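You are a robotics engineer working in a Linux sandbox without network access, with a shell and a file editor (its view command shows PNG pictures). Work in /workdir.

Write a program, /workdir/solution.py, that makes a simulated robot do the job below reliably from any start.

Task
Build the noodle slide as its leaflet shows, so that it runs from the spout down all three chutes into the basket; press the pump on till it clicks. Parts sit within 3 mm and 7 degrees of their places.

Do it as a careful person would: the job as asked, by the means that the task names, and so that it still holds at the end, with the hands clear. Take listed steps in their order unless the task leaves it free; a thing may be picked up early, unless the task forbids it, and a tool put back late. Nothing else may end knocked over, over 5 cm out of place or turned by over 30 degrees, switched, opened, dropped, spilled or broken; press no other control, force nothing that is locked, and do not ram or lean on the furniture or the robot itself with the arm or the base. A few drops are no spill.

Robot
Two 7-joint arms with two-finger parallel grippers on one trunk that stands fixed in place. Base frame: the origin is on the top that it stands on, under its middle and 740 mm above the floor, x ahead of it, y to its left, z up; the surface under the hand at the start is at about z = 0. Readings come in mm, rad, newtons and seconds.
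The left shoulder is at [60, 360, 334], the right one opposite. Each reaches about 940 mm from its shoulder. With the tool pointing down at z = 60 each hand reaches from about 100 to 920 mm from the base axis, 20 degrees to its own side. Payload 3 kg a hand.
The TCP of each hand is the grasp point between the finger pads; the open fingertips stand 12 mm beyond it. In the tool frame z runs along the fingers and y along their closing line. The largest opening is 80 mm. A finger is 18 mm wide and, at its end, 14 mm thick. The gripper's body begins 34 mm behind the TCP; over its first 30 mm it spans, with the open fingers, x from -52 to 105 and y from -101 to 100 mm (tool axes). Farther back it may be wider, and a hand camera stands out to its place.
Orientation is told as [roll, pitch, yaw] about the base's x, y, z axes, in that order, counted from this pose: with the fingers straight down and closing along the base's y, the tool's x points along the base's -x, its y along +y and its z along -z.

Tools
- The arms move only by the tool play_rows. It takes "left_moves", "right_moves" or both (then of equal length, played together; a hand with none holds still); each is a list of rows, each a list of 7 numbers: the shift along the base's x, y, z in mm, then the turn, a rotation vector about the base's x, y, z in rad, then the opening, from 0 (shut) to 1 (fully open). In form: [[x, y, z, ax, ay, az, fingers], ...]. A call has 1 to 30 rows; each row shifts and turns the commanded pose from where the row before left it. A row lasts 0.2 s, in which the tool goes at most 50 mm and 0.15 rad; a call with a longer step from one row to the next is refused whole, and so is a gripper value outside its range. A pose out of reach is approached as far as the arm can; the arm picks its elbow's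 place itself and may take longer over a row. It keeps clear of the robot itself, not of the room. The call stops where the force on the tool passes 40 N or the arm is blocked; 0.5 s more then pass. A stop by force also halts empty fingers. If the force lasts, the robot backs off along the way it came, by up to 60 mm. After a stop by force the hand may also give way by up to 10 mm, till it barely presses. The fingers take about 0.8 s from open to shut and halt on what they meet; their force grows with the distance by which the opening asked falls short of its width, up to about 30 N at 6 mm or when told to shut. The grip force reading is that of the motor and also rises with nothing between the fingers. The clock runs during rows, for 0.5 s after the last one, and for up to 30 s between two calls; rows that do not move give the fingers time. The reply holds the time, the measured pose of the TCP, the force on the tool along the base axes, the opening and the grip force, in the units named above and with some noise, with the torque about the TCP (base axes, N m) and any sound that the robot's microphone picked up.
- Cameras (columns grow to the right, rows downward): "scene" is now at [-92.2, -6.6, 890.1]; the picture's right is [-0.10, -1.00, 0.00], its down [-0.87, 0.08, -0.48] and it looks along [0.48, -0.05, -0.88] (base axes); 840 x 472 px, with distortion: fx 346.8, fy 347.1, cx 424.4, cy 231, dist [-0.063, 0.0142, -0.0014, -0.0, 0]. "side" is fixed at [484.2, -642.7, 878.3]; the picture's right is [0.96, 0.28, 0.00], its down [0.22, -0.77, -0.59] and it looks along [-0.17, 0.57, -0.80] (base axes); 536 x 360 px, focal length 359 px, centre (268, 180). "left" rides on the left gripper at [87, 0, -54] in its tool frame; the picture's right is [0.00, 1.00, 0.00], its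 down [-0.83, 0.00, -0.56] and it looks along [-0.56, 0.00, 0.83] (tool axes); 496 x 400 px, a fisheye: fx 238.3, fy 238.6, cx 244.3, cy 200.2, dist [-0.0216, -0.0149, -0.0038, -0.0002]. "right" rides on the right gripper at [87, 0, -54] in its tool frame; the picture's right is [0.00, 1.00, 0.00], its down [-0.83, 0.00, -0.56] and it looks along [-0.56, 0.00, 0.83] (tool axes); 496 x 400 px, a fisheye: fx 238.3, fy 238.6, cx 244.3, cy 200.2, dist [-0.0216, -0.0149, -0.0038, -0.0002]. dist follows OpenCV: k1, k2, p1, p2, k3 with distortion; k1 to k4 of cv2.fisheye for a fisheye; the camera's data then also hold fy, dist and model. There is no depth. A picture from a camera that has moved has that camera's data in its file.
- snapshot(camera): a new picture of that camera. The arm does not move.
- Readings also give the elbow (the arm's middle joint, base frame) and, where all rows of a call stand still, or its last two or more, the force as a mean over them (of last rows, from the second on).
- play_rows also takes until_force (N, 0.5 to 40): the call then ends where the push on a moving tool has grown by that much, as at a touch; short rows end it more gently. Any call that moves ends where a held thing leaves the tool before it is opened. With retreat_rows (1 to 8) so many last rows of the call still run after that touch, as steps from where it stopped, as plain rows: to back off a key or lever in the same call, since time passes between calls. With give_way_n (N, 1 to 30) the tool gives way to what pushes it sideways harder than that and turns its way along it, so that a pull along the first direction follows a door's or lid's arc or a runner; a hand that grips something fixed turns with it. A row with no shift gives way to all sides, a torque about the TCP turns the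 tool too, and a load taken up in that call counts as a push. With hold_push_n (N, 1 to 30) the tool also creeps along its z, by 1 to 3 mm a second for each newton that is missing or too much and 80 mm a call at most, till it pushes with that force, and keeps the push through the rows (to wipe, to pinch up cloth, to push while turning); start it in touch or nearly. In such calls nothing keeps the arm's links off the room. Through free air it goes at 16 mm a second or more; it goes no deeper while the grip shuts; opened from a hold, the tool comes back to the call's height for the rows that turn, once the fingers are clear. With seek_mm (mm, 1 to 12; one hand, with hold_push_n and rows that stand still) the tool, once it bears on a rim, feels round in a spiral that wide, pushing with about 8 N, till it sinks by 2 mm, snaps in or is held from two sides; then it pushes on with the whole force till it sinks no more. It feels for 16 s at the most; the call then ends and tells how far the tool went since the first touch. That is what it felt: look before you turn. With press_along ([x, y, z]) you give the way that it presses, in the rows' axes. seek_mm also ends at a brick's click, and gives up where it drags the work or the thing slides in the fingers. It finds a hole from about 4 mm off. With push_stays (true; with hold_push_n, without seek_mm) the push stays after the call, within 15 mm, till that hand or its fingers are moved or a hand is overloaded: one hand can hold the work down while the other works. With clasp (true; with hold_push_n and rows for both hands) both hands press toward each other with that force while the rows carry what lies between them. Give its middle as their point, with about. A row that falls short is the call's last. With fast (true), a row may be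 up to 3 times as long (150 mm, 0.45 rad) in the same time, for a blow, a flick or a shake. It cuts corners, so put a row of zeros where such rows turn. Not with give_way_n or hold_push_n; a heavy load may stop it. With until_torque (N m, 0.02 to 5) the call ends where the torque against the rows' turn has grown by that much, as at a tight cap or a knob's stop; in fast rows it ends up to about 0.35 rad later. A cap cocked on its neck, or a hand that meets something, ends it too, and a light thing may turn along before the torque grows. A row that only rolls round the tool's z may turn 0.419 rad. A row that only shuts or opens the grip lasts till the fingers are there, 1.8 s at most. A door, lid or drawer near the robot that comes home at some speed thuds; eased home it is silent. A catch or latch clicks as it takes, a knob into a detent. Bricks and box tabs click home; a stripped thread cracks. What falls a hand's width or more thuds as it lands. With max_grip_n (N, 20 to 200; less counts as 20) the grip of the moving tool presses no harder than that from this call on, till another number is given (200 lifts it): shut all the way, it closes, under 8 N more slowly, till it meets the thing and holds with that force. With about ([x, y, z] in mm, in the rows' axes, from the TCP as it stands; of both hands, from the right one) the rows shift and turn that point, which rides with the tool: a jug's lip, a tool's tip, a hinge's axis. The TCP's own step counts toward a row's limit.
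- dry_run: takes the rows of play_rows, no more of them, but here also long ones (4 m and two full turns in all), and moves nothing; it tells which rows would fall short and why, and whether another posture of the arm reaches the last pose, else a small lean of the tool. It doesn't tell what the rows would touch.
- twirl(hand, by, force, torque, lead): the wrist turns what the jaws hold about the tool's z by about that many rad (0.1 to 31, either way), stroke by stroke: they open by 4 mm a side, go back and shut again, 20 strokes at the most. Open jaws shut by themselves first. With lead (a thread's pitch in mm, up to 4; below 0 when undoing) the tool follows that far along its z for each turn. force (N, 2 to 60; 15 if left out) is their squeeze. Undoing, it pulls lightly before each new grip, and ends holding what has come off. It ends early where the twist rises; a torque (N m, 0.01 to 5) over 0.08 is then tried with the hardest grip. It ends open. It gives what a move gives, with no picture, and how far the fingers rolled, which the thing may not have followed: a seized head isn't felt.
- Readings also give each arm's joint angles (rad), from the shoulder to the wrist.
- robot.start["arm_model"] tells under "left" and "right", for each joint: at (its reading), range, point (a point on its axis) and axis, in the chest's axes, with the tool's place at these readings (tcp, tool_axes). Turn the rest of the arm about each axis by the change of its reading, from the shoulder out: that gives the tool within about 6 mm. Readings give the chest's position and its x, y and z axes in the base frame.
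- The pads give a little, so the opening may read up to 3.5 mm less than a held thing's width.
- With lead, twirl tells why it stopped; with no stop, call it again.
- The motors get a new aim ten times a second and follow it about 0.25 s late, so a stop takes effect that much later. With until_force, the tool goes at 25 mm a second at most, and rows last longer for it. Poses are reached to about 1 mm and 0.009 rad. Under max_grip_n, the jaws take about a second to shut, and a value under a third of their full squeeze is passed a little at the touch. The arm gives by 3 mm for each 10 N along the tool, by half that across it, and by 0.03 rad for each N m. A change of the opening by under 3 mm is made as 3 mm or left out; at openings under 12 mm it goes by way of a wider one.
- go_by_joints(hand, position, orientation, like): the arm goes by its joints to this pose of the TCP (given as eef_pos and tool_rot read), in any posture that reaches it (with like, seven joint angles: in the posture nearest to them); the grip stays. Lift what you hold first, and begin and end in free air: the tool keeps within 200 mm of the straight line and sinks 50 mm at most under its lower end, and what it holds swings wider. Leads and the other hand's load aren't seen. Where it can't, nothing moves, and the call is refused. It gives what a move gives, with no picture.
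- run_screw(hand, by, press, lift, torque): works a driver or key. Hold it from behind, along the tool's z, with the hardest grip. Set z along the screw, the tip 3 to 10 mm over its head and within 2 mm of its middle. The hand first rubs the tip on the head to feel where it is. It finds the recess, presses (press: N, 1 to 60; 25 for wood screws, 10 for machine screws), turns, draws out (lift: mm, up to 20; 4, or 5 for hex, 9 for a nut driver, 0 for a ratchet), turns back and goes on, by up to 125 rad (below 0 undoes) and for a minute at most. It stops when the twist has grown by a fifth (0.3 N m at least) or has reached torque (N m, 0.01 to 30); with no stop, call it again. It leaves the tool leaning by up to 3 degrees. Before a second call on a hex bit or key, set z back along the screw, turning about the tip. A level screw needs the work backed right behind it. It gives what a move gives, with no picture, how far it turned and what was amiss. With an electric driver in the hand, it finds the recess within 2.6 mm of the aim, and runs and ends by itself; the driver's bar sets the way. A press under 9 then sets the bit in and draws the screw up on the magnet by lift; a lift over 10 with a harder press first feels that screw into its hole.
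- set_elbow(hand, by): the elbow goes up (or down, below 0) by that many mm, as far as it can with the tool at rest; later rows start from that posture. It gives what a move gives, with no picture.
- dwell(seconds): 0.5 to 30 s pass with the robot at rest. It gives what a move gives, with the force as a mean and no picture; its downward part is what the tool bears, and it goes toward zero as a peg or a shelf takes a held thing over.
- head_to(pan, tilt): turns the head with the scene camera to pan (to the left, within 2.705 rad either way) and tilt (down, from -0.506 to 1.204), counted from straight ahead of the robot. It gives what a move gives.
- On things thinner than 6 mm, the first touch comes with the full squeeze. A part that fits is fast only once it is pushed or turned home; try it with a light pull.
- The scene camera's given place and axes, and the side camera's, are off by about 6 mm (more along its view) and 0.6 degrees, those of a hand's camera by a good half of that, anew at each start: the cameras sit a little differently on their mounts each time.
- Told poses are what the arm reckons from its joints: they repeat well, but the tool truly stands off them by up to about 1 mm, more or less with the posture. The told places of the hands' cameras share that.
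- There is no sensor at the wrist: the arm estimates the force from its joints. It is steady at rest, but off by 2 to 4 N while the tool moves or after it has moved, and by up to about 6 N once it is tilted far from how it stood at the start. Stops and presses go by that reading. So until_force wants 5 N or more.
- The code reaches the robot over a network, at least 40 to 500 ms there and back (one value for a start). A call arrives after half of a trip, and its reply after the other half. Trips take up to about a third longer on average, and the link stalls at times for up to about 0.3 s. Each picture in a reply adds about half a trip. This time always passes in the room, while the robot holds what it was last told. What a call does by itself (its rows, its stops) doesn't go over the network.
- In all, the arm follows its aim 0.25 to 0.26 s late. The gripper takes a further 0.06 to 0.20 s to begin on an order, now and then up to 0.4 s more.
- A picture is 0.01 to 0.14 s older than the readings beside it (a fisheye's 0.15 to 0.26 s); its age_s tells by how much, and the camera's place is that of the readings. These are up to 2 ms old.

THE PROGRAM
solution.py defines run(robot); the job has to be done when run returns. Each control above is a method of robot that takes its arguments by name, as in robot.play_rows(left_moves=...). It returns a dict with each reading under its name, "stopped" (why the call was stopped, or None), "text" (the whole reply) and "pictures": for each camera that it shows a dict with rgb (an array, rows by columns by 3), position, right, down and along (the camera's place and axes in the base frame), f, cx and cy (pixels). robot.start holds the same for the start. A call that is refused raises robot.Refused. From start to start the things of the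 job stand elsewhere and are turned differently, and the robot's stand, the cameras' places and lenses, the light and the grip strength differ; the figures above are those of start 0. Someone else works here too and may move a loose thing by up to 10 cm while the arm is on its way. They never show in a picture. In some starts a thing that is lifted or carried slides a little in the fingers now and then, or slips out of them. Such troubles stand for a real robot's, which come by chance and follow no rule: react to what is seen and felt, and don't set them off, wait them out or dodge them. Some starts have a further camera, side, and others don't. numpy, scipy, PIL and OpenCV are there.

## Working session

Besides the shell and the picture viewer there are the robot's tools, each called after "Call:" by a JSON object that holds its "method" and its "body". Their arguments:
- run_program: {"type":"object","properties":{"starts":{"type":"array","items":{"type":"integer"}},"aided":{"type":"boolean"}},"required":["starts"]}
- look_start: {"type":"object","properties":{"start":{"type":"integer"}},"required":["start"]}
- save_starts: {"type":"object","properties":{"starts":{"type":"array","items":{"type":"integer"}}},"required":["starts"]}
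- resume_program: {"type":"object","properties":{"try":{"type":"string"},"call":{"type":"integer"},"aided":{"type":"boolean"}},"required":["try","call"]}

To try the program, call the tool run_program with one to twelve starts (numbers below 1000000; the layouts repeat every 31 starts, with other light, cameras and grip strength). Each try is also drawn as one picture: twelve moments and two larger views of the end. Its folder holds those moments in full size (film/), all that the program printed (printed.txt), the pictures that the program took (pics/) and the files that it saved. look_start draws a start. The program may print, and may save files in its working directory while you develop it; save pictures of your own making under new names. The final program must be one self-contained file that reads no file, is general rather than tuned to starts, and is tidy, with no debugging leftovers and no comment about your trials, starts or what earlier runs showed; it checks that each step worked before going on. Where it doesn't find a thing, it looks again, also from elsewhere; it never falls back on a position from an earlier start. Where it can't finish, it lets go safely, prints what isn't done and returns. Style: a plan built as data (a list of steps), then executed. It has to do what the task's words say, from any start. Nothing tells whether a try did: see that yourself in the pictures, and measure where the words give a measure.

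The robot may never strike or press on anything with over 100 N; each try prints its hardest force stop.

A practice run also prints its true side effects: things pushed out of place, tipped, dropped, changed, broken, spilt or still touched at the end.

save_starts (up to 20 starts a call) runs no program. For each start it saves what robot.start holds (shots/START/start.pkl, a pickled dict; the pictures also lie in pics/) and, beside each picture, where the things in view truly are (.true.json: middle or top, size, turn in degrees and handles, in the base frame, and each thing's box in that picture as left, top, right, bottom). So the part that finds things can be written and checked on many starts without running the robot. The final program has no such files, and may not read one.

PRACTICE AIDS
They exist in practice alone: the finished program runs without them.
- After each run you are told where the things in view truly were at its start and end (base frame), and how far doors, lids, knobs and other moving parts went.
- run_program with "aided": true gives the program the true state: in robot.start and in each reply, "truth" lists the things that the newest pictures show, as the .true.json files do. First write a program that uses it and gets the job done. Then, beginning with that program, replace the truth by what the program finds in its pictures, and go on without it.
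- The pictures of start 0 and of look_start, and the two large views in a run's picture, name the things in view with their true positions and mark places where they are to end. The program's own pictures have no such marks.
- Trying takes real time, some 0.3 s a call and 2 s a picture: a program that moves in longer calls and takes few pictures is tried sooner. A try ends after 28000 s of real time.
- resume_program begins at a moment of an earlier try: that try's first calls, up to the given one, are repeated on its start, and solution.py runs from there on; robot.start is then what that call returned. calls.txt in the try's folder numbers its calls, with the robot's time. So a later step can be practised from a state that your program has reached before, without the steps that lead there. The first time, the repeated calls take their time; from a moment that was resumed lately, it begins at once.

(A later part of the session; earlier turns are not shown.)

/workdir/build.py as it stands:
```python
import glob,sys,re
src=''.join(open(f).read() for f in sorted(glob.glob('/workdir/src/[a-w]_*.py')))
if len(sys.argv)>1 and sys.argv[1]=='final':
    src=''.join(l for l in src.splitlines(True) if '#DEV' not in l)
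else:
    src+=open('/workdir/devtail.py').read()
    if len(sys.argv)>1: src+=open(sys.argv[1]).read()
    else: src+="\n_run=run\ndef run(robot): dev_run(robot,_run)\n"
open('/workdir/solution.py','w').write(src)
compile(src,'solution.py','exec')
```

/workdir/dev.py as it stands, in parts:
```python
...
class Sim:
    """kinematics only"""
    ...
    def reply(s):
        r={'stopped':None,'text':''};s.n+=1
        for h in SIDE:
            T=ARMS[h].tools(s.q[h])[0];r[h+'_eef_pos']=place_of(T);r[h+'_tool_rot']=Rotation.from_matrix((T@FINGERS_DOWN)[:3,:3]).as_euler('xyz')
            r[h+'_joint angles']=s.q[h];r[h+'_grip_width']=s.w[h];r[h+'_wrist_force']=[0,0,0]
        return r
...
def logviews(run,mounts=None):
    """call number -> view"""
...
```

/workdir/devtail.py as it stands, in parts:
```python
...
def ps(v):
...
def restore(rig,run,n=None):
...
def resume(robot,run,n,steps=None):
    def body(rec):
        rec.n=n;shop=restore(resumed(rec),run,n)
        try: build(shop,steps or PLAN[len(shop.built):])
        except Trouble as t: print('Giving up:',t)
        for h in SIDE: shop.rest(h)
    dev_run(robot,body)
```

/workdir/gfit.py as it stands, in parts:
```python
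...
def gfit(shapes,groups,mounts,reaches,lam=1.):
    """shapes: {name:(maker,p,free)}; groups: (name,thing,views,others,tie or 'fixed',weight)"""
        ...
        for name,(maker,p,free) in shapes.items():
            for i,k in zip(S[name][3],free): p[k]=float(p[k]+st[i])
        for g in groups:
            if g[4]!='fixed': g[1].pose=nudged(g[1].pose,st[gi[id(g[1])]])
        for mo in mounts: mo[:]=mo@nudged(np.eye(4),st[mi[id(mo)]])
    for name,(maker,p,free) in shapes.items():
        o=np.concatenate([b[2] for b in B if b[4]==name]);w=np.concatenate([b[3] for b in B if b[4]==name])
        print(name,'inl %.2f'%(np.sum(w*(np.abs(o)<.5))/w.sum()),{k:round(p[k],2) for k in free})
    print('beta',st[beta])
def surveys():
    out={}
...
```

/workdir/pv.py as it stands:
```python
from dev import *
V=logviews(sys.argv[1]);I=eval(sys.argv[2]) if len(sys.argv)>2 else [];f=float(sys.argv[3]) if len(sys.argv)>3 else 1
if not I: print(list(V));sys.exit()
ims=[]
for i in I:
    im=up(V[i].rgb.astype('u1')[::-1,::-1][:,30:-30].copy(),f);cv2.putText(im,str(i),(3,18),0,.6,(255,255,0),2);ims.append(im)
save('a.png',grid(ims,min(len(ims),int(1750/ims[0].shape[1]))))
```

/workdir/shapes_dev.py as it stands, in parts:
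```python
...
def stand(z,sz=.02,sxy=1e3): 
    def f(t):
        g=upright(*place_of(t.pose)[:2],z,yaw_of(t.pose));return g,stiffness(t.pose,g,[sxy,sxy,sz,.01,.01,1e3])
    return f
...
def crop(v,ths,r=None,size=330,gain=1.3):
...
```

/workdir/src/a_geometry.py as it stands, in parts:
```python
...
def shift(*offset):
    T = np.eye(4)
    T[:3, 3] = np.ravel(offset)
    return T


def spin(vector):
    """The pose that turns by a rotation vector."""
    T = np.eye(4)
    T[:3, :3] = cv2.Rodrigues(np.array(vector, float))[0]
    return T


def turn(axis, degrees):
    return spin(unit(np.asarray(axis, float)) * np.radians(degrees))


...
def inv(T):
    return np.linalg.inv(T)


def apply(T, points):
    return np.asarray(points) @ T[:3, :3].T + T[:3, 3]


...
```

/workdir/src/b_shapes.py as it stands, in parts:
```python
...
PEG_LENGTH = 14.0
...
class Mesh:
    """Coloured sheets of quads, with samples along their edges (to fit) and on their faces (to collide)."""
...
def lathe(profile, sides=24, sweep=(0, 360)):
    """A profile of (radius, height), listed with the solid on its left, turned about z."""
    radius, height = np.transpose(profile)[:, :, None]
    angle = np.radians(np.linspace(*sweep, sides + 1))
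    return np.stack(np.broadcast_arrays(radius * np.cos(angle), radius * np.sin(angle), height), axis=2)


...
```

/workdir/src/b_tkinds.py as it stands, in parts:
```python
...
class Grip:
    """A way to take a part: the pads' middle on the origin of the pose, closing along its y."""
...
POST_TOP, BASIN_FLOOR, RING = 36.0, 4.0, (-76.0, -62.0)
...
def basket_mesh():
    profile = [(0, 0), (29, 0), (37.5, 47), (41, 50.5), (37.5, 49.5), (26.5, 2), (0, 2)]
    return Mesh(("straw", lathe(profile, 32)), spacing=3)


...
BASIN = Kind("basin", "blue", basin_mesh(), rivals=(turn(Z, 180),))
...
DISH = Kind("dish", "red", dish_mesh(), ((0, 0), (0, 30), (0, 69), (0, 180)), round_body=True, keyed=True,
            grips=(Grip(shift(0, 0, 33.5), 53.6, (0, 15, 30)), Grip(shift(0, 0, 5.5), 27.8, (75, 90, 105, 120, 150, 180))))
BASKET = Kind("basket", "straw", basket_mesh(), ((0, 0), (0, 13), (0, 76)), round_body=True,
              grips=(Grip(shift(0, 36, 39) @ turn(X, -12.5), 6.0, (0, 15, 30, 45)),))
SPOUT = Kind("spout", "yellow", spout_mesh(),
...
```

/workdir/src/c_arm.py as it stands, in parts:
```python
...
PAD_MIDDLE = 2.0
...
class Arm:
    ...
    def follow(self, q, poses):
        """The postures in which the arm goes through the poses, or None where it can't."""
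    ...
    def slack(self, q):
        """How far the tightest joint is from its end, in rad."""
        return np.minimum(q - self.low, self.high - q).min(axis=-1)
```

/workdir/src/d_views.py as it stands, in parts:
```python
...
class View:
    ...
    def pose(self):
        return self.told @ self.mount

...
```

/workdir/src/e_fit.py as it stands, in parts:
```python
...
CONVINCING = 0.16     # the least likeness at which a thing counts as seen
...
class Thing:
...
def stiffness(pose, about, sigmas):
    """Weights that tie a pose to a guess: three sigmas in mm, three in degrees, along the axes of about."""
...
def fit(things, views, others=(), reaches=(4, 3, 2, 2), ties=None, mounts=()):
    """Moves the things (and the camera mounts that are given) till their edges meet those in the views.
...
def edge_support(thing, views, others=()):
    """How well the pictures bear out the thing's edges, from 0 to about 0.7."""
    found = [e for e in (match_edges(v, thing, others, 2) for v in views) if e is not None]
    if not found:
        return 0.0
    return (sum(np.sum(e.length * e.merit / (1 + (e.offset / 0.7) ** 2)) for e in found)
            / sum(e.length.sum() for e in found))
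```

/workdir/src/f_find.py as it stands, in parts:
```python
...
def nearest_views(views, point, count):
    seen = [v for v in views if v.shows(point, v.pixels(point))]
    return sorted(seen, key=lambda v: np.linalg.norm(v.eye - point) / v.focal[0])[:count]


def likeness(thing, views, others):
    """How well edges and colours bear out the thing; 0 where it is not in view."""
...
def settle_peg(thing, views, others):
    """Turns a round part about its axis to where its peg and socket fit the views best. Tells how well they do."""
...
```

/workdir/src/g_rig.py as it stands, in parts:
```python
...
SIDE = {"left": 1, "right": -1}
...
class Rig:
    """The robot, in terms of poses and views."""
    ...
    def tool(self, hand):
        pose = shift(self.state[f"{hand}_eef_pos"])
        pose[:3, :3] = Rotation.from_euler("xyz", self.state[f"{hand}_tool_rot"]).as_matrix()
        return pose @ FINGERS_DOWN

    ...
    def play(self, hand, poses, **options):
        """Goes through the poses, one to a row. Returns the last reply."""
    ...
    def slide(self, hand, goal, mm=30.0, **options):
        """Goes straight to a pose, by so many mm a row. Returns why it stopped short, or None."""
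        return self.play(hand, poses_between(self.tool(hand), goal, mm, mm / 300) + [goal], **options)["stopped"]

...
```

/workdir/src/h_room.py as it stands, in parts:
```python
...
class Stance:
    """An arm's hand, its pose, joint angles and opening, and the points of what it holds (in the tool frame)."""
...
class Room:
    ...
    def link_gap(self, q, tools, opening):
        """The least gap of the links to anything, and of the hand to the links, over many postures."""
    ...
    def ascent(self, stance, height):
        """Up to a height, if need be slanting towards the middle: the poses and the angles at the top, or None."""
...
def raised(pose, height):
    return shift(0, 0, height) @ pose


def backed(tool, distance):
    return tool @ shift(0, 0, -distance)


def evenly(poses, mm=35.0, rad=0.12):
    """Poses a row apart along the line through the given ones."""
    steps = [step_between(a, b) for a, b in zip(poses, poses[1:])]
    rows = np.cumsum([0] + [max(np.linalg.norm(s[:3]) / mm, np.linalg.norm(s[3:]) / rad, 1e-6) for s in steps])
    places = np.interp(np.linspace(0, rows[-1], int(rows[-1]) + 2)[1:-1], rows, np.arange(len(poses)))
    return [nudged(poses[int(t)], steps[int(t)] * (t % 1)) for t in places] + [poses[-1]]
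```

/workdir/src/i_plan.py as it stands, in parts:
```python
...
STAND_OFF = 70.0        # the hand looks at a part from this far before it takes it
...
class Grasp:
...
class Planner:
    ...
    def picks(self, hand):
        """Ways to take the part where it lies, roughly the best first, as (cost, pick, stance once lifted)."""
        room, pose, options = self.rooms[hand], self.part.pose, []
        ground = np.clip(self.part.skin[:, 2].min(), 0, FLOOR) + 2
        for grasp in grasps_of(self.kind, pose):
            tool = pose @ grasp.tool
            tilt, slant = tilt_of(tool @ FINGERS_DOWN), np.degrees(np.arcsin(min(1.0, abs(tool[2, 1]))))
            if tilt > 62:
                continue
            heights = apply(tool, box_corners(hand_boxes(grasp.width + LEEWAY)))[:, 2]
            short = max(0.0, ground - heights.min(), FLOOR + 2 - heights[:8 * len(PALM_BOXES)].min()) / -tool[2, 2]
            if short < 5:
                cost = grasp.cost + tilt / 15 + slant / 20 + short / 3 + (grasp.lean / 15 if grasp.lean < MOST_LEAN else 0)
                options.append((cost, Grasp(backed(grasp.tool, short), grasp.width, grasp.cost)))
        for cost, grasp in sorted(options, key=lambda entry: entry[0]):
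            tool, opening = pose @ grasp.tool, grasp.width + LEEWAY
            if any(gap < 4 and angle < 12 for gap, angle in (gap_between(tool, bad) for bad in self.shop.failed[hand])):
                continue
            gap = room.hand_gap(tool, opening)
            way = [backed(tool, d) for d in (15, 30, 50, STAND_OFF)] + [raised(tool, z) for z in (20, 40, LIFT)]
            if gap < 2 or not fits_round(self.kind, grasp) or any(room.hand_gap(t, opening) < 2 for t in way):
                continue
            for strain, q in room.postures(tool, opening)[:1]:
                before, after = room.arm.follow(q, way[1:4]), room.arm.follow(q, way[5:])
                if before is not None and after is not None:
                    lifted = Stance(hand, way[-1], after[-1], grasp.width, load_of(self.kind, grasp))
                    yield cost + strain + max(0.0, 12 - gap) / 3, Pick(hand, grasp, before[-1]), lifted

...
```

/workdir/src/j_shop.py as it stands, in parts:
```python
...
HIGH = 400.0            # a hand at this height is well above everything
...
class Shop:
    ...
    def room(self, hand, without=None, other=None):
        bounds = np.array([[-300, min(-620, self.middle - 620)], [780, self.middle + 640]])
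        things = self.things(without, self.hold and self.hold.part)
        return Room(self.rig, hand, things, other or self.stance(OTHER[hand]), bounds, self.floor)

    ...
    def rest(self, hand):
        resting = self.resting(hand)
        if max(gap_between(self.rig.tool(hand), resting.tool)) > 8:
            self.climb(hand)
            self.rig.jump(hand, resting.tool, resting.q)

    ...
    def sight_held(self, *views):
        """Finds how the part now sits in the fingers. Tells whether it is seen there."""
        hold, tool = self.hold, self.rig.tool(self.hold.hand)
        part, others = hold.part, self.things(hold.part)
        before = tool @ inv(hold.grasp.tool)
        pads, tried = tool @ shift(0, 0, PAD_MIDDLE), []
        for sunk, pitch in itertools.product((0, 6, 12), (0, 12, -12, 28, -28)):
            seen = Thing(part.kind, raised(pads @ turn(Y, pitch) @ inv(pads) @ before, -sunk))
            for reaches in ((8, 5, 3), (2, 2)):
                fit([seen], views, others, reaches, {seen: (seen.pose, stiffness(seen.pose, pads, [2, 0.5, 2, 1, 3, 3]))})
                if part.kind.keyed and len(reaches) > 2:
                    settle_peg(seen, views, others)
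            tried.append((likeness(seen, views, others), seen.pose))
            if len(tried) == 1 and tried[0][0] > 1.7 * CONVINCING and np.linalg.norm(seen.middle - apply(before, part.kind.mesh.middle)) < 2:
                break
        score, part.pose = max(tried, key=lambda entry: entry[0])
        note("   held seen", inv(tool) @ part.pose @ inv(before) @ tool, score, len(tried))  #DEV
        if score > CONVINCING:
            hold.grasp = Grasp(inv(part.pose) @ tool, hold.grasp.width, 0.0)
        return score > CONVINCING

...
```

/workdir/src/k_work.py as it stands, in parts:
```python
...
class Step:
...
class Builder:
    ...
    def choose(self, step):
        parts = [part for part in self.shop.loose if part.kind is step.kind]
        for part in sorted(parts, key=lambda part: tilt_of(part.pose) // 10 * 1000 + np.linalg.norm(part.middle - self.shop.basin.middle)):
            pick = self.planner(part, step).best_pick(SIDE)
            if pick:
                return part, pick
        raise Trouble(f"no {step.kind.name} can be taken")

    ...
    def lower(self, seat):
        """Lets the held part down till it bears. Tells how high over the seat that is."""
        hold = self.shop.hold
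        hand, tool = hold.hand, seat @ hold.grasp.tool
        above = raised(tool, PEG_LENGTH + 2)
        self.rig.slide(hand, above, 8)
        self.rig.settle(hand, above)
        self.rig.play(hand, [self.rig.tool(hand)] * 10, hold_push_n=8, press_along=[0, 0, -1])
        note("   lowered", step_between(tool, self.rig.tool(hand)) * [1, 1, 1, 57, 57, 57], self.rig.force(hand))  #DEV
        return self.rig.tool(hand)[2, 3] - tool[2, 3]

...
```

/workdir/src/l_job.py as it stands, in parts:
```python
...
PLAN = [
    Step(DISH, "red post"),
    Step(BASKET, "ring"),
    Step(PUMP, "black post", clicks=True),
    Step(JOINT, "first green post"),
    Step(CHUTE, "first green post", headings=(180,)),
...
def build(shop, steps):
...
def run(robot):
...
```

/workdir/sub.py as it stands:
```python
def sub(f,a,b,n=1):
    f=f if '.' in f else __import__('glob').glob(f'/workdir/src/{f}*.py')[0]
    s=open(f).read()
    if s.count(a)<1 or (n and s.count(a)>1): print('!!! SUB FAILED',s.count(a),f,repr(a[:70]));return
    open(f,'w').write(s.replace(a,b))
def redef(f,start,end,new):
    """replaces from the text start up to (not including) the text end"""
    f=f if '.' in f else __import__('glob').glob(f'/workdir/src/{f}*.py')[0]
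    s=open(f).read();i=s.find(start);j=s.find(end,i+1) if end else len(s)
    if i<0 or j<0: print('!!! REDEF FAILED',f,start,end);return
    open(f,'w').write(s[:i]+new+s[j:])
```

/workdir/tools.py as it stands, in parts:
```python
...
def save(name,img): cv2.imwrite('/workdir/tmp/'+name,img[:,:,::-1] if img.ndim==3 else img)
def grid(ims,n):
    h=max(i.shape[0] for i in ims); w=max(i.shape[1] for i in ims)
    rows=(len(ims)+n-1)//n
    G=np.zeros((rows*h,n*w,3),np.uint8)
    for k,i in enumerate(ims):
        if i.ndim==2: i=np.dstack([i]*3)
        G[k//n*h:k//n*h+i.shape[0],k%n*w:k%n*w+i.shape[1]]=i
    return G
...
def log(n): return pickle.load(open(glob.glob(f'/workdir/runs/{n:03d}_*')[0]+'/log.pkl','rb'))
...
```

```bash
cd /workdir && export OMP_NUM_THREADS=1 OPENBLAS_NUM_THREADS=1 && cat runs/014_start11/notes.txt | cut -c1-150; python pv.py 014_start11
```

```text
51 basin (365.7 93.2 0.2 y-88.5 t0.0) 0.33 <0.0 0.0 0.0|0.0 0.0 0.0> <0.1 -4.8 -0.3|0.2 0.1 -0.1> <2.2 -0.6 -1.5|0.2 -0.2 -0.2>
51 basket (478.2 -124.1 8.1 y-108.2 t0.0) 0.24
51 dish (237.5 -196.8 7.9 y7.7 t0.0) 0.30
51 pump (254.8 -116.7 27.9 y-172.8 t89.7) 0.34
51 spout (234.5 275.5 7.9 y8.4 t0.0) 0.37
51 chute (341.2 372.8 8.1 y-91.7 t0.0) 0.43
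51 chute (208.9 433.3 7.9 y-13.4 t0.0) 0.40
51 chute (491.0 472.2 8.3 y-76.4 t0.0) 0.37
51 joint (352.6 -320.9 8.0 y-175.1 t0.0) 0.34
51 joint (400.8 -319.8 8.0 y164.4 t0.0) 0.34
51 joint (463.6 -223.9 8.0 y130.4 t0.0) 0.34
51 joint (239.3 -291.7 7.9 y-68.3 t0.0) 0.33
51 joint (369.9 -199.2 7.9 y19.5 t0.0) 0.33
51 joint (351.5 -113.9 8.0 y-74.5 t0.0) 0.32
51 riser (457.5 -299.9 8.0 y-0.3 t0.0) 0.28
51 basin (365.8 93.2 0.2 y-88.4 t0.0) 0.33 <0.0 0.0 0.0|0.0 0.0 0.0> <0.1 -4.8 -0.3|0.2 0.1 -0.2> <2.2 -0.6 -1.5|0.2 -0.2 -0.3>
51 STEP dish red post
51 pick left (237.5 -196.8 7.9 y7.7 t0.0) (237.5 -196.8 43.4 y-127.3 t0.0) 0.00
55    loose seen <-0.6 1.0 1.8|-0.4 0.1 -0.5> 0.48 1.33
55 dish (236.4 -196.5 8.0 y5.4 t0.0) 0.32
59    gripped dish 51.10 <1.3 -0.6 1.0|0.0 -0.2 -0.2> [-0.3 1.5 -1.5]
61    held seen <0.8 -0.5 -1.0|-1.0 -0.2 3.1> 0.46 15
65    held seen (-2.1 -0.8 1.1 y-28.3 t2.2) 0.31 1
67    socket 0.22
67 deliver left (372.5 126.2 70.7 y-68.4 t3.2)
69    held seen <1.9 0.6 -0.8|1.4 -1.6 -1.6> 0.39 15
69    basin seen <-0.2 -1.0 0.0|0.0 -0.0 -0.0> 0.38
72    stop: stopped in row 10 (left hand): the force on the tool passed its limit at 40 N (the reading
72    lowered [0.0 0.0 0.1 0.0 -0.1 -0.2] [-0.7 0.5 -0.8]
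75    basin seen <0.3 0.2 -0.3|-0.0 0.0 -0.0> 0.38
75    placed <0.2 0.4 0.9|-0.2 0.5 0.0> 0.59 [59.0 59.0 16.0 13.0]
75 STEP basket ring
77 pick right (478.2 -124.1 8.1 y-108.2 t0.0) (489.6 -89.5 49.1 y161.8 t12.5) 12.50
80    loose seen <0.4 -0.1 0.8|-0.4 -0.3 0.4> 0.25 0.65
80 basket (477.9 -124.2 8.2 y-110.3 t0.0) 0.24
84    gripped basket 3.10 <0.0 0.5 -1.5|-0.4 0.3 0.2> [-1.2 -2.3 3.7]
86    held seen <-0.3 -1.1 3.5|0.2 -2.4 -1.6> 0.22 15
86 deliver right (331.7 186.1 50.2 y120.1 t13.4)
88    held seen <0.4 -0.3 -2.1|0.0 -0.3 -2.2> 0.14 15
88 TROUBLE the basket is not in the fingers as it should be
[6, 10, 12, 14, 18, 20, 22, 26, 31, 33, 37, 41, 43, 47, 49, 55, 61, 64, 65, 69, 75, 80, 86, 88]
```

```bash
cd /workdir && export OMP_NUM_THREADS=1 OPENBLAS_NUM_THREADS=1 && python pv.py 014_start11 "[64,65,86,88]" 1
```

```text
(no output)
```

View /workdir/tmp/a.png

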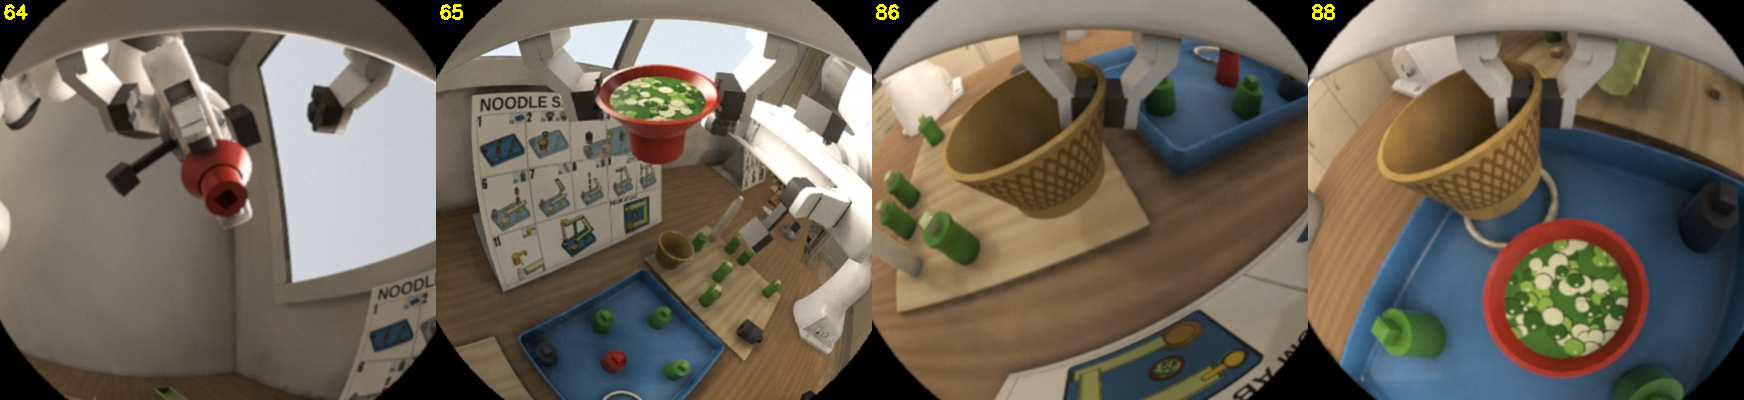

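```bash
cd /workdir && export OMP_NUM_THREADS=1 OPENBLAS_NUM_THREADS=1 && cat >> dev.py <<'E'
def state(run,n=None,sim=False):
    rig=Rig(Sim());shop=restore(rig,run,n)
    if sim:
        for h in SIDE: rig.robot.q[h]=np.array(shop.saved['state'][h+'_joint angles'])
        rig.state.update(rig.robot.reply())
    return shop
E
cat > t26.py <<'E'
from shapes_dev import *
shop=state('014');V=logviews('014',shop.rig.mounts);ims=[];a=[t for t in shop.loose if t.kind is BASKET][0]
g=inv(a.pose)@V[86].tool;g=shift(0,0,-55)@V[86].tool
for k in (80,86,88):
    v=V[k];t=Thing(BASKET,a.pose if k==80 else v.tool@inv(g)@a.pose);fit([t],[v],[],(6,4,3,2,2))
    print(k,ps(t.pose),edge_support(t,[v]),likeness(t,[v],[]))
    r,g_,b=np.moveaxis(np.log(v.rgb+8),-1,0);red,blue=r-g_,b-g_;wood=(red>.08)&(red<.5)&(blue<-.22)&(blue>-.55)
    print(wood.mean(),np.median(red[wood]),np.median(blue[wood]))
    ims+=[crop(v,[t],size=280)];v.rgb=np.dstack([v.colours['straw']*190]*3);ims+=[crop(v,[t],size=280)]
save('a.png',grid(ims,6))
E
python t26.py
```

```text
80 (478.1 -124.6 9.2 y-103.9 t0.5) 0.2567808959794051 0.2567808959794051
0.43533770161290325 0.22906685 -0.31508112
86 (479.7 -121.0 61.0 y-112.5 t3.1) 0.22327813106707836 0.22327813106707836
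0.4483719758064516 0.23180151 -0.31724072
88 (304.4 165.6 45.4 y-143.1 t3.4) 0.23616879259045415 0.23616879259045415
0.2517993951612903 0.24279642 -0.35555077
```

View /workdir/tmp/a.png

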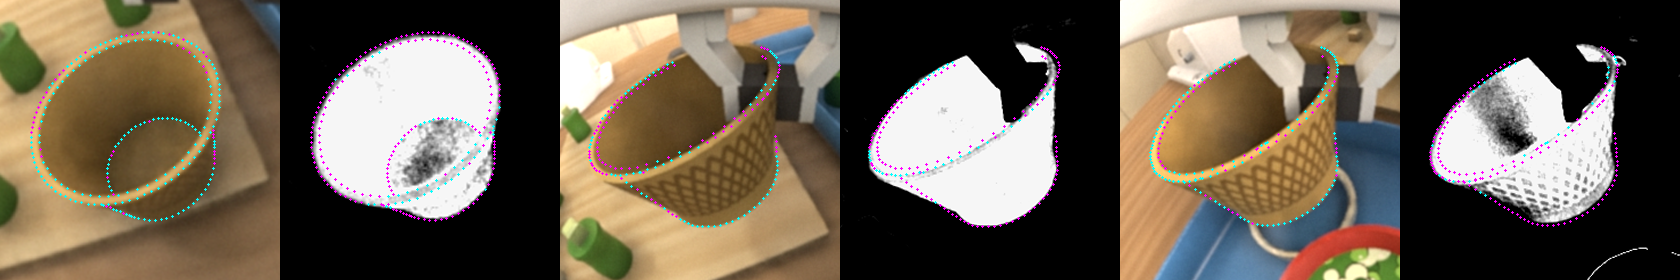

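```bash
cd /workdir && export OMP_NUM_THREADS=1 OPENBLAS_NUM_THREADS=1 && cat > t27.py <<'E'
from gfit import *
def m_basket(p):
    a=np.radians(np.arange(-90,271,30))
    return Mesh(('straw',lathe([(0,0),(p['r'],0),(p['R1'],p['zc']),(p['R1']-1.5,p['zc']),(p['ri'],p['zf']),(0,p['zf'])],32)),('straw',lathe(np.c_[p['Rc']+p['t']*np.cos(a),p['zc']+p['t']*np.sin(a)],32)),spacing=3)
p=dict(r=29,R1=39,zc=48,Rc=39,t=2,ri=27,zf=2)
shop=state('014');V=logviews('014',shop.rig.mounts);a=[t for t in shop.loose if t.kind is BASKET][0]
g=shift(0,0,-55)@V[86].tool
G=[('basket',a,[V[80],*a.views[:4]],[],stand(8,.1),1)]
for k in(86,88):
    t=Thing(BASKET,V[k].tool@inv(g)@a.pose);fit([t],[V[k]],[],(6,4,3,2,2));G.append(('basket',t,[V[k]],[],None,1))
S=surveys();W=logviews('010',S[5][2]);b=[t for t in S[5][0] if t.kind is BASKET][0];B=[t for t in S[5][0] if t.kind is BASIN][0]
G.append(('basket',b,[W[70],*nearest_views(S[5][1],b.middle,3)],[],stand(8,.1),1))
G.append(('basket',Thing(BASKET,B.pose@shift(*RING,4)),[W[87],W[98],W[105]],[B],stand(4,.3),1))
gfit({'basket':(m_basket,p,list(p))},G,[],(4,3,3,2,2,2,2,2),lam=.5)
for g in G: g[1].kind.colour='straw';print(ps(g[1].pose),likeness(g[1],g[2][:1],g[3]))
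save('a.png',grid([crop(g[2][0],[g[1]],size=340) for g in G],5))
E
python t27.py
```

```text
basket inl 0.21 {'r': 29.73, 'R1': 40.0, 'zc': 49.72, 'Rc': 39.29, 't': 0.15, 'ri': 27.68, 'zf': -0.04}
beta -3.615712567503398
(477.2 -124.2 7.9 y-107.3 t0.0) 0.14808976647002833
(479.4 -120.9 62.1 y-112.8 t3.5) 0.13836621492693885
(304.9 166.7 46.8 y-142.7 t2.9) 0.10207636697846027
(481.3 -156.3 8.0 y-71.6 t0.0) 0.18502015220461127
(255.2 162.9 4.6 y-84.0 t0.0) 0.14938280375271812
```

View /workdir/tmp/a.png

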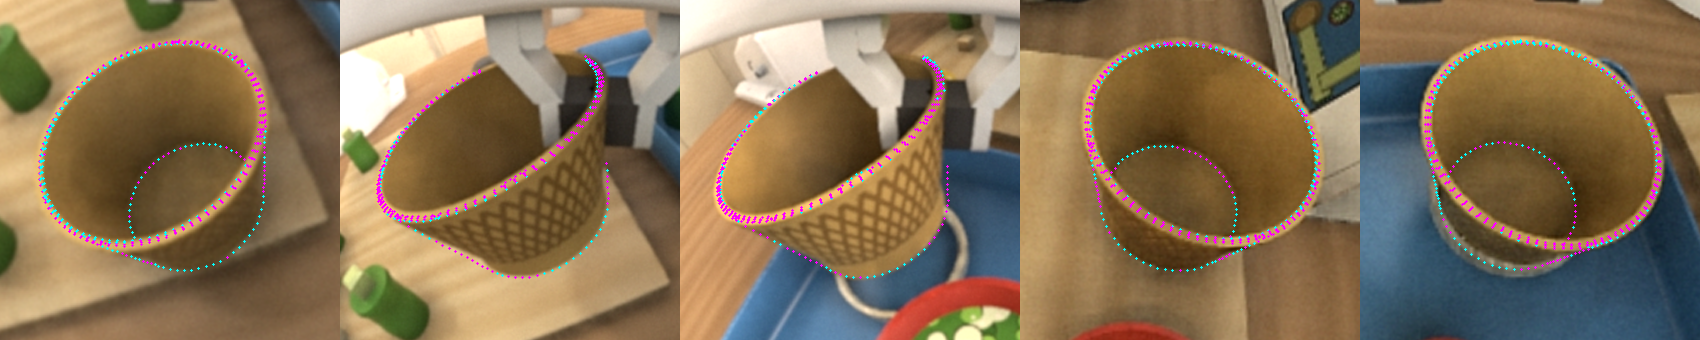

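```bash
cd /workdir && export OMP_NUM_THREADS=1 OPENBLAS_NUM_THREADS=1 && python - <<'E'
from sub import *
sub('gfit.py',"B=[]\n","B=[];H0[beta,beta]=1e9\n");sub('gfit.py',"    print('beta',st[beta])\n","")
sub('t27.py',"(p['R1'],p['zc']),(p['R1']-1.5,p['zc'])","(p['rm'],24),(p['R1'],p['zc']),(p['R1']-1.5,p['zc'])")
sub('t27.py',"r=29,R1=39,","r=28,rm=33.5,R1=39,");sub('t27.py',"(4,3,3,2,2,2,2,2),lam=.5","(3,3,2,2,2,2,2,2),lam=2")
E
python t27.py
```

```text
basket inl 0.45 {'r': 29.06, 'rm': 33.54, 'R1': 40.46, 'zc': 47.73, 'Rc': 39.45, 't': 0.75, 'ri': 26.97, 'zf': 1.77}
(477.0 -124.2 8.0 y-111.1 t0.0) 0.1896656161235454
(481.8 -120.1 64.6 y-115.3 t4.1) 0.21185295650096075
(306.4 164.7 48.8 y-142.2 t4.1) 0.18797003451927918
(481.2 -156.3 8.0 y-73.3 t0.0) 0.21117717807815142
(254.6 163.9 4.4 y-85.9 t0.0) 0.2017491510102419
```

View /workdir/tmp/a.png

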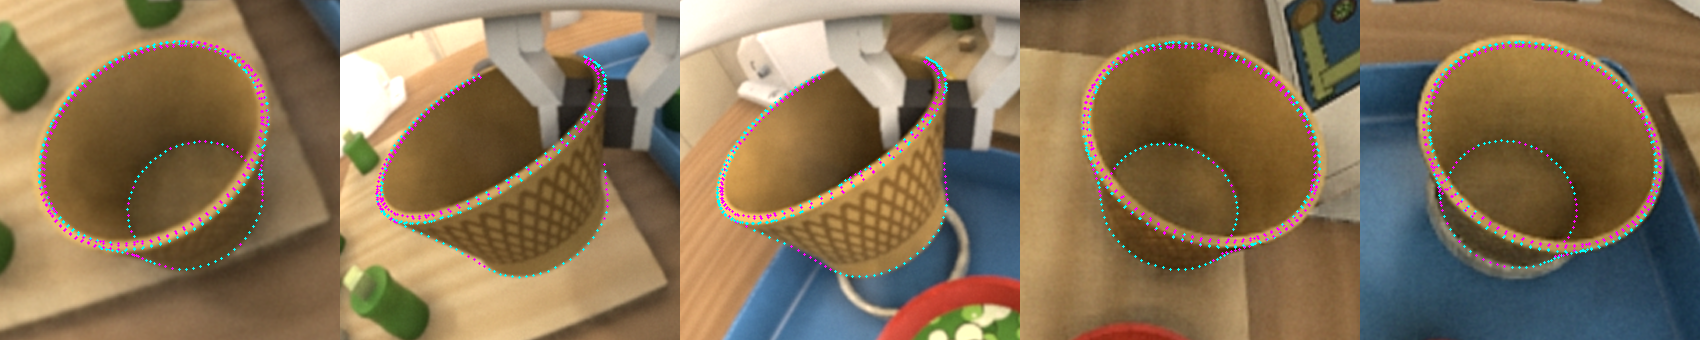

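```bash
cd /workdir && export OMP_NUM_THREADS=1 OPENBLAS_NUM_THREADS=1 && python - <<'E'
from sub import *
redef('t27.py',"def m_basket","shop=","""def m_basket(p):
    return Mesh(('straw',lathe([(0,0),(p['r'],0),(p['R1'],p['z1']),(p['R'],p['z1']+.5),(p['R'],p['h']),(p['Ri'],p['h']),(p['ri'],p['zf']),(0,p['zf'])],32)),spacing=3)
p=dict(r=28,R1=38.5,z1=47,R=41,h=50,Ri=37.5,ri=26.5,zf=2)
""")
sub('t27.py',"[V[80],*a.views[:4]]","[V[80]]");sub('t27.py',"[W[70],*nearest_views(S[5][1],b.middle,3)]","[W[70]]");sub('t27.py',"[W[87],W[98],W[105]]","[W[87]]")
sub('t27.py',"for g in G],5)","for g in G[:3]],5)");sub('t27.py','size=340','size=560')
E
python t27.py
```

```text
basket inl 0.79 {'r': 28.89, 'R1': 37.93, 'z1': 50.12, 'R': 41.09, 'h': 50.66, 'Ri': 38.17, 'ri': 26.87, 'zf': 2.71}
(477.9 -124.5 8.0 y-108.6 t0.0) 0.2843464863545997
(479.9 -121.2 61.1 y-114.4 t3.1) 0.20478966621307135
(304.2 165.8 44.9 y-143.4 t3.3) 0.27654285279801066
(481.3 -156.8 8.0 y-58.8 t0.0) 0.3742622349554834
(254.6 162.8 4.0 y-83.3 t0.0) 0.38650345922505214
```

View /workdir/tmp/a.png

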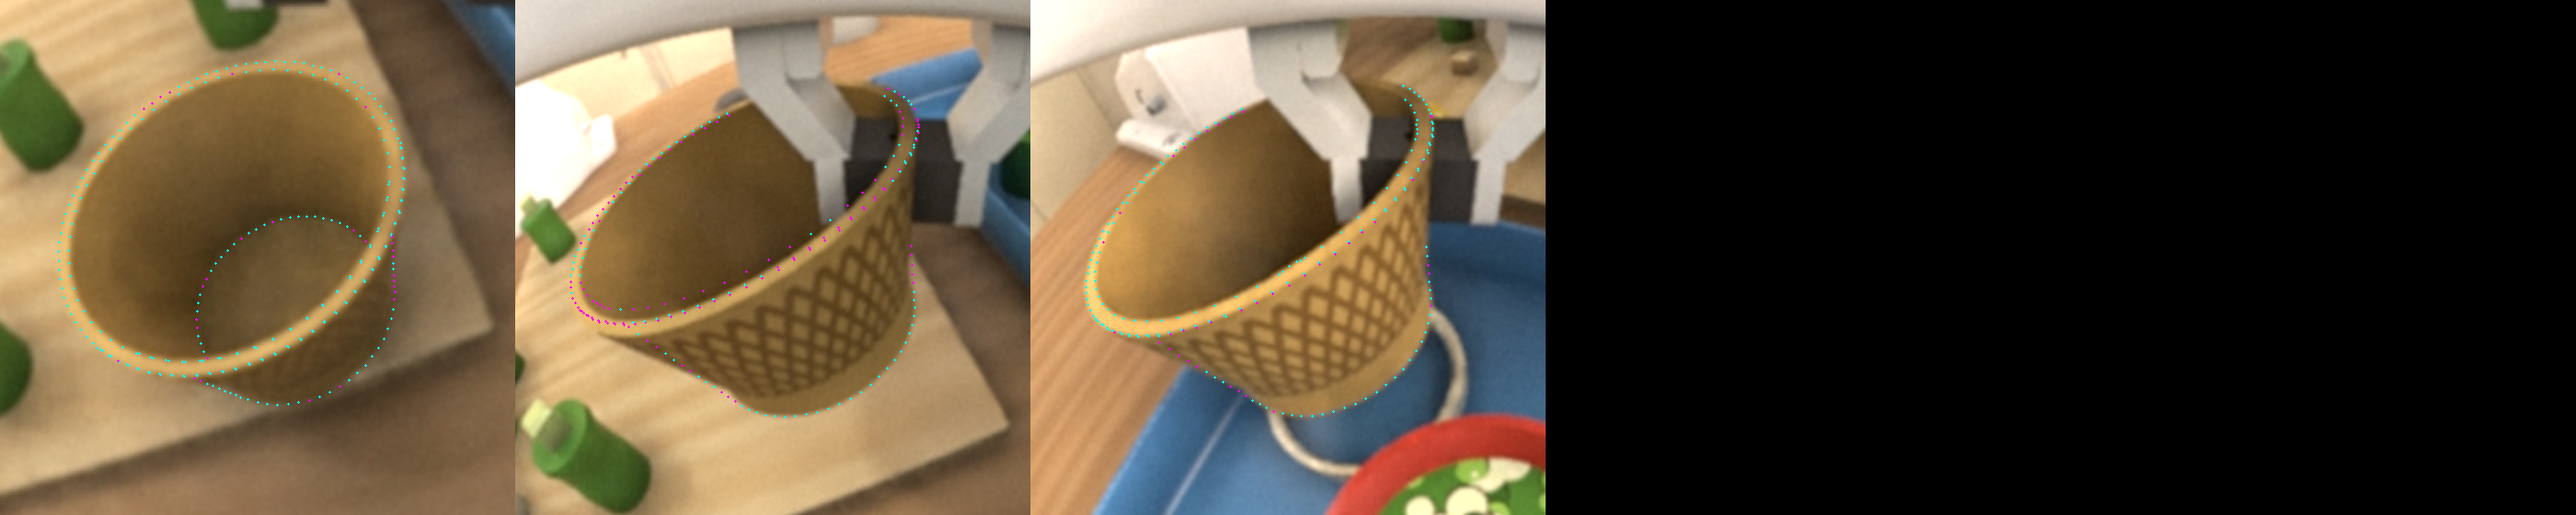

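```bash
cd /workdir && export OMP_NUM_THREADS=1 OPENBLAS_NUM_THREADS=1 && python - <<'E'
from sub import *
sub('b_tkinds','(29, 0), (37.5, 47), (41, 50.5), (37.5, 49.5), (26.5, 2), (0, 2)','(28.9, 0), (38, 49.6), (41.1, 50.5), (38.1, 50.6), (26.9, 2.7), (0, 2.7)')
sub('b_tkinds','Grip(shift(0, 36, 39) @ turn(X, -12.5), 6.0,','Grip(shift(0, 36, 39) @ turn(X, -12.5), 5.0,')
redef('j_shop','        pads, tried = tool','        score, part.pose = max(tried','''        pads, tried = tool @ shift(0, 0, PAD_MIDDLE), []
        slips = [(sunk, Y * pitch) for sunk in (0, 6, 12) for pitch in (0, 12, -12, 28, -28)]
        for sunk, swing in slips + [(0, X * 4), (0, X * -4), (0, Z * 5), (0, Z * -5)]:
            seen = Thing(part.kind, raised(pads @ spin(np.radians(swing)) @ inv(pads) @ before, -sunk))
            for reaches in ((8, 6, 4, 3), (2, 2)):
                fit([seen], views, others, reaches, {seen: (seen.pose, stiffness(seen.pose, pads, [1.5, 1, 1.5, 3, 3, 3]))})
                if part.kind.keyed and len(reaches) > 2:
                    settle_peg(seen, views, others)
            tried.append((likeness(seen, views, others), seen.pose))
            if len(tried) == 1 and tried[0][0] > 2 * CONVINCING and np.linalg.norm(seen.middle - apply(before, part.kind.mesh.middle)) < 2:
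                break
''')
sub('j_shop','''        if score > CONVINCING:
            hold.grasp = Grasp(inv(part.pose) @ tool, hold.grasp.width, 0.0)
        return score > CONVINCING''','''        if score > 0.75 * CONVINCING:
            hold.grasp = Grasp(inv(part.pose) @ tool, hold.grasp.width, 0.0)
        return score > 0.75 * CONVINCING''')
sub('k_work','''        self.rig.play(hand, [self.rig.tool(hand)] * 10, hold_push_n=8, press_along=[0, 0, -1])
''','''        self.rig.slide(hand, raised(self.rig.tool(hand), -PEG_LENGTH - 3), 1.5, until_force=7)
''')
sub('k_work','PEG_LENGTH + 2)','PEG_LENGTH + 3)');sub('k_work','-PEG_LENGTH - 3)','-PEG_LENGTH - 4)')
E
cat > res.sh <<'E'
#!/bin/bash
# res.sh RUN CALL
echo "def run(robot): resume(robot,'$1',$2$3)" > e_res.py; python build.py e_res.py
E
chmod +x res.sh; ./res.sh 014 75
```

```text
(no output)
```

Call:
{"method": "resume_program", "body": {"try": "014_start11", "call": 75}}

```text
start 11: the program ran to its end; ended at 295 s after 71 calls; force stops 1, the hardest at 40 N; side effects: none; picture: runs/015_start11/film.png
truly, at the start (base frame, mm): noodle slide basin middle [366.0, 94.0, 25.0], turned -88.0 degrees; bamboo joint middle [239.0, -292.0, 36.0], turned 21.0 degrees; bamboo chute middle [207.0, 434.0, 32.0], turned -13.0 degrees; bamboo joint middle [463.0, -224.0, 36.0], turned -139.0 degrees; bamboo joint middle [351.0, -114.0, 36.0], turned -74.0 degrees; bamboo chute middle [341.0, 374.0, 32.0], turned -92.0 degrees; bamboo joint middle [369.0, -199.0, 36.0], turned 19.0 degrees; bamboo joint middle [352.0, -321.0, 36.0], turned 5.0 degrees; bamboo joint middle [400.0, -320.0, 36.0], turned 163.0 degrees; bamboo chute middle [490.0, 474.0, 32.0], turned -76.0 degrees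; noodle basket middle [477.0, -124.0, 33.0], turned -98.0 degrees; spring onion dish middle [238.0, -197.0, 25.0], turned 121.0 degrees; riser pipe middle [457.0, -300.0, 85.0], turned -91.0 degrees; water spout middle [252.0, 279.0, 26.0], turned 8.0 degrees; water pump middle [225.0, -120.0, 28.0], turned -169.0 degrees; noodle slide leaflet middle [662.0, 6.0, 133.0], turned -88.0 degrees
truly, at the end (base frame, mm): noodle slide basin middle [365.0, 94.0, 25.0], turned -88.0 degrees; bamboo joint middle [239.0, -292.0, 36.0], turned 21.0 degrees; bamboo chute middle [207.0, 434.0, 32.0], turned -13.0 degrees; bamboo joint middle [463.0, -224.0, 36.0], turned -139.0 degrees; bamboo joint middle [351.0, -114.0, 36.0], turned -74.0 degrees; bamboo chute middle [341.0, 374.0, 32.0], turned -92.0 degrees; bamboo joint middle [370.0, -199.0, 36.0], turned 19.0 degrees; bamboo joint middle [352.0, -321.0, 36.0], turned 5.0 degrees; bamboo joint middle [400.0, -320.0, 36.0], turned 163.0 degrees; bamboo chute middle [490.0, 474.0, 32.0], turned -76.0 degrees; noodle basket middle [301.0, 168.0, 29.0], turned -136.0 degrees; spring onion dish middle [372.0, 124.0, 53.0], turned -178.0 degrees; riser pipe middle [457.0, -300.0, 85.0], turned -91.0 degrees; water spout middle [252.0, 279.0, 26.0], turned 8.0 degrees; water pump middle [225.0, -124.0, 28.0], turned -82.0 degrees
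pump: the left hand finds no clear way
pump: the left hand finds no clear way
pump: the left hand finds no clear way
Giving up: the pump is not in its place
calls 146 pics 16 cpu 9 clock [294.5]
```

```bash
cd /workdir && export OMP_NUM_THREADS=1 OPENBLAS_NUM_THREADS=1 && cat runs/015_start11/notes.txt | cut -c1-150; cat t15.py t13.py
```

```text
75 STEP basket ring
77 pick right (478.2 -124.1 8.1 y-108.2 t0.0) (489.6 -89.5 49.1 y161.8 t12.5) 12.50
80    loose seen <0.3 -0.1 -0.2|0.1 0.0 -0.0> 0.29 0.21
80 basket (477.8 -124.2 8.0 y-109.4 t0.0) 0.26
84    gripped basket 3.30 <-0.1 0.8 -1.4|-0.4 -0.5 0.4> [-2.0 -2.2 3.7]
86    held seen <0.3 0.2 -0.8|2.6 0.0 -0.2> 0.31 19
86 deliver right (331.2 186.5 45.6 y120.9 t15.5)
88    held seen <0.3 -0.1 -0.6|-0.1 -0.3 -0.3> 0.31 19
88    basin seen <0.3 1.8 -0.4|0.0 -0.1 0.2> 0.30
91    lowered [0.2 0.0 0.4 0.1 0.2 -0.0] [-0.9 -2.1 2.3]
94    basin seen <-0.3 0.6 0.2|0.0 0.1 0.1> 0.26
94    placed <0.0 -0.0 -0.2|0.1 -0.1 0.0> 0.36 [36.0 36.0 26.0 9.0]
94 STEP pump black post
96 pick left (254.8 -116.7 27.9 y-172.8 t89.7) (218.7 -121.5 29.5 y-172.4 t44.7) 45.00
97 TROUBLE the left hand finds no clear way
110 pick left (254.8 -116.7 27.9 y-172.8 t89.7) (218.7 -121.5 29.5 y-172.4 t44.7) 45.00
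111 TROUBLE the left hand finds no clear way
127 pick left (254.8 -116.7 27.9 y-172.8 t89.7) (218.7 -121.5 29.5 y-172.4 t44.7) 45.00
128 TROUBLE the left hand finds no clear way
from dev import *
STEPS=[Step(DISH,'red post'),Step(BASKET,'ring'),Step(PUMP,'black post')]
for n,(site,h) in enumerate((('first green post',180),('second green post',-90),('third green post',0))):
    STEPS+=[Step(JOINT,site)]*(n+1)+[Step(CHUTE,site,(h,))]
STEPS+=[Step(RISER,'black post'),Step(SPOUT,'black post',(0,))]
def upto(r,k):
    shop=world(r);B=Builder(shop)
    for st in STEPS[:k]:
        part=min([p for p in shop.loose if p.kind is st.kind],key=lambda part: tilt_of(part.pose) // 10 * 1000 + np.linalg.norm(part.middle - shop.basin.middle))
        shop.loose.remove(part);part.pose=shop.seats(st)[0];shop.stacks[st.site].append(part)
    return shop,B,STEPS[k]
if __name__=='__main__':
  shop,B,st=upto(eval(sys.argv[1]),int(sys.argv[2]))
  for part in [p for p in shop.loose if p.kind is st.kind]:
    print(ps(part.pose),part.middle);pl=B.planner(part,st)
    for h in SIDE:
        P=sorted(itertools.islice(pl.picks(h),60),key=lambda e:e[0]);print(h,len(P))
        for c,p,l in P[:int(sys.argv[3]) if len(sys.argv)>3 else 5]:
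            T=pl.takers(h,p.grasp,True)
            print(' ',round(c,1),ps(part.pose@p.grasp.tool),'lean %.0f'%p.grasp.lean,p.grasp.tool[:3,3].round(),'takers',len(T),[len(pl.meetings(h,p.grasp,o)) for o in T[:3]],pl.hand_over(l,p.grasp) is not None)
from t15 import *
for r in eval(sys.argv[1]):
    shop=world(r);B=Builder(shop);line=str(r)
    for st in STEPS:
        t0=time.process_time()
        try:
            part,pick=B.choose(st);pl=B.planner(part,st)
            line+=' %s:%s%.0f/%.0f'%(st.kind.name[:2],pick.hand[0],tilt_of(part.pose@pick.grasp.tool@FINGERS_DOWN),pick.grasp.lean)
        except Trouble as e:
            line+=' %s:FAIL'%st.kind.name[:2];part=[p for p in shop.loose if p.kind is st.kind][0]
        dt=time.process_time()-t0
        if dt>6: line+='(%.0fs)'%dt
        shop.loose.remove(part);part.pose=shop.seats(st)[0];shop.stacks[st.site].append(part)
    print(line,flush=True)
```

```bash
cd /workdir && export OMP_NUM_THREADS=1 OPENBLAS_NUM_THREADS=1 && cat > t28.py <<'E'
from dev import *
shop=state('015',94,True);B=Builder(shop);st=PLAN[2];part,pick=B.choose(st)
shop.rest('right');room=shop.room('left');goal=backed(part.pose@pick.grasp.tool,STAND_OFF);s=Stance('left',goal,pick.q,54)
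print(pick.q,room.arm.slack(pick.q),room.arm.low,room.arm.high,ps(goal))
for z in(0,30,60,100,150,200,300):
    t=raised(goal,z);q=room.arm.follow(pick.q,evenly([goal,t]))
    print(z,None if q is None else (q[-1],room.link_gap(q[-1],[t],54)),room.hand_gap(t,54))
print(room.ascent(s,HIGH) is None)
E
python t28.py
```

```text
[ 1.39  0.44  0.17  2.24 -1.13  0.98 -0.56] 0.7975721108729044 [-2.86 -1.73 -2.86  0.1  -2.86 -0.58 -3.65] [2.86 1.73 2.86 3.04 2.86 3.12 2.08] (169.8 -128.0 79.2 y-172.4 t44.7)
0 (array([ 1.39,  0.44,  0.17,  2.24, -1.13,  0.98, -0.56]), np.float64(-31.784256085346428)) 6.528954615850107
30 (array([ 1.38,  0.37,  0.18,  2.26, -1.09,  1.  , -0.61]), np.float64(-33.54707475006391)) 6.528954615850107
60 (array([ 1.37,  0.3 ,  0.19,  2.28, -1.04,  1.02, -0.67]), np.float64(-31.34552361478096)) 6.528954615850107
100 (array([ 1.36,  0.21,  0.21,  2.29, -0.98,  1.06, -0.75]), np.float64(-26.742313494053853)) 6.521079400132663
150 (array([ 1.36,  0.1 ,  0.22,  2.29, -0.91,  1.12, -0.85]), np.float64(-23.569451668432748)) 6.528954615850107
200 (array([ 1.36,  0.01,  0.23,  2.27, -0.85,  1.18, -0.95]), np.float64(-24.19232841241716)) 6.521079400132706
300 (array([ 1.37, -0.11,  0.23,  2.16, -0.77,  1.33, -1.13]), np.float64(-29.550835598139834)) 6.528954615850107
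True
```

```bash
cd /workdir && export OMP_NUM_THREADS=1 OPENBLAS_NUM_THREADS=1 && python - <<'E'
from sub import *
sub('i_plan','''                if before is not None and after is not None:
''','''                if before is not None and after is not None and room.link_gap(before, way[1:4], opening) > 2:
''')
sub('t15.py',"STEPS=[Step(DISH","_=[Step(DISH");redef('t15.py',"for n,(site","def upto","STEPS=PLAN\n")
E
time python t13.py "[0,3,5,6,9,11,14,18,21,23,24,30]"
```

```text
0 di:l0/0 ba:r12/12 pu:r18/75(7s) jo:l0/0 ch:r5/5 jo:l0/0 jo:r15/15 ch:l5/5 jo:l15/15 jo:r15/15 jo:l17/105 ch:l7/90 ri:r0/0 sp:l15/15
3 di:r0/0 ba:r13/12 pu:FAIL jo:l0/0 ch:r5/5 jo:l0/0 jo:r15/15 ch:r5/5 jo:r15/15 jo:r14/75 jo:FAIL ch:l5/5 ri:r0/0 sp:FAIL
5 di:r3/0 ba:FAIL pu:FAIL(11s) jo:l45/45 ch:r5/5 jo:FAIL(132s) jo:l15/15 ch:FAIL jo:FAIL(95s) jo:FAIL(62s) jo:FAIL(24s) ch:FAIL ri:FAIL(29s) sp:FAIL(21s)
6 di:l17/90 ba:r12/12 pu:l15/105 jo:r0/0 ch:r5/5 jo:l0/0 jo:l37/105 ch:r25/25 jo:r14/75 jo:l13/105 jo:l14/105 ch:l5/5 ri:r0/0 sp:l25/0
9 di:r0/0 ba:r8/12 pu:l15/90 jo:l0/0 ch:l10/10 jo:r0/0 jo:l15/15(6s) ch:r35/35 jo:l48/105 jo:r13/75 jo:l16/105 ch:l10/10 ri:r0/0 sp:l0/0
11 di:l2/0 ba:r10/12 pu:l45/45 jo:l0/0 ch:r5/5 jo:l0/0 jo:r0/0 ch:l36/35 jo:l0/0 jo:l0/0 jo:r15/15 ch:l6/5 ri:r1/0 sp:r0/0
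14 di:l0/0 ba:r12/12 pu:l14/105 jo:l0/0 ch:r5/5 jo:l0/0 jo:r15/15 ch:l5/5 jo:l0/0 jo:l15/15 jo:r48/105 ch:l18/5 ri:r0/0 sp:l0/0
18 di:r0/0 ba:r12/12(7s) pu:l13/105 jo:r0/0 ch:l25/25 jo:r0/0 jo:r15/15 ch:l10/10 jo:l0/0 jo:r16/105 jo:FAIL ch:l5/5 ri:l0/0 sp:l0/0
21 di:r4/75 ba:r13/12 pu:l15/105 jo:l0/0 ch:r5/5 jo:r0/0 jo:r0/0 ch:l5/5 jo:l15/15 jo:l15/105 jo:r13/105 ch:FAIL ri:r0/0 sp:r0/0
Still running in the background as job /tmp/bash_jobs.1000/bcc39369e940 (pid 3908).
```

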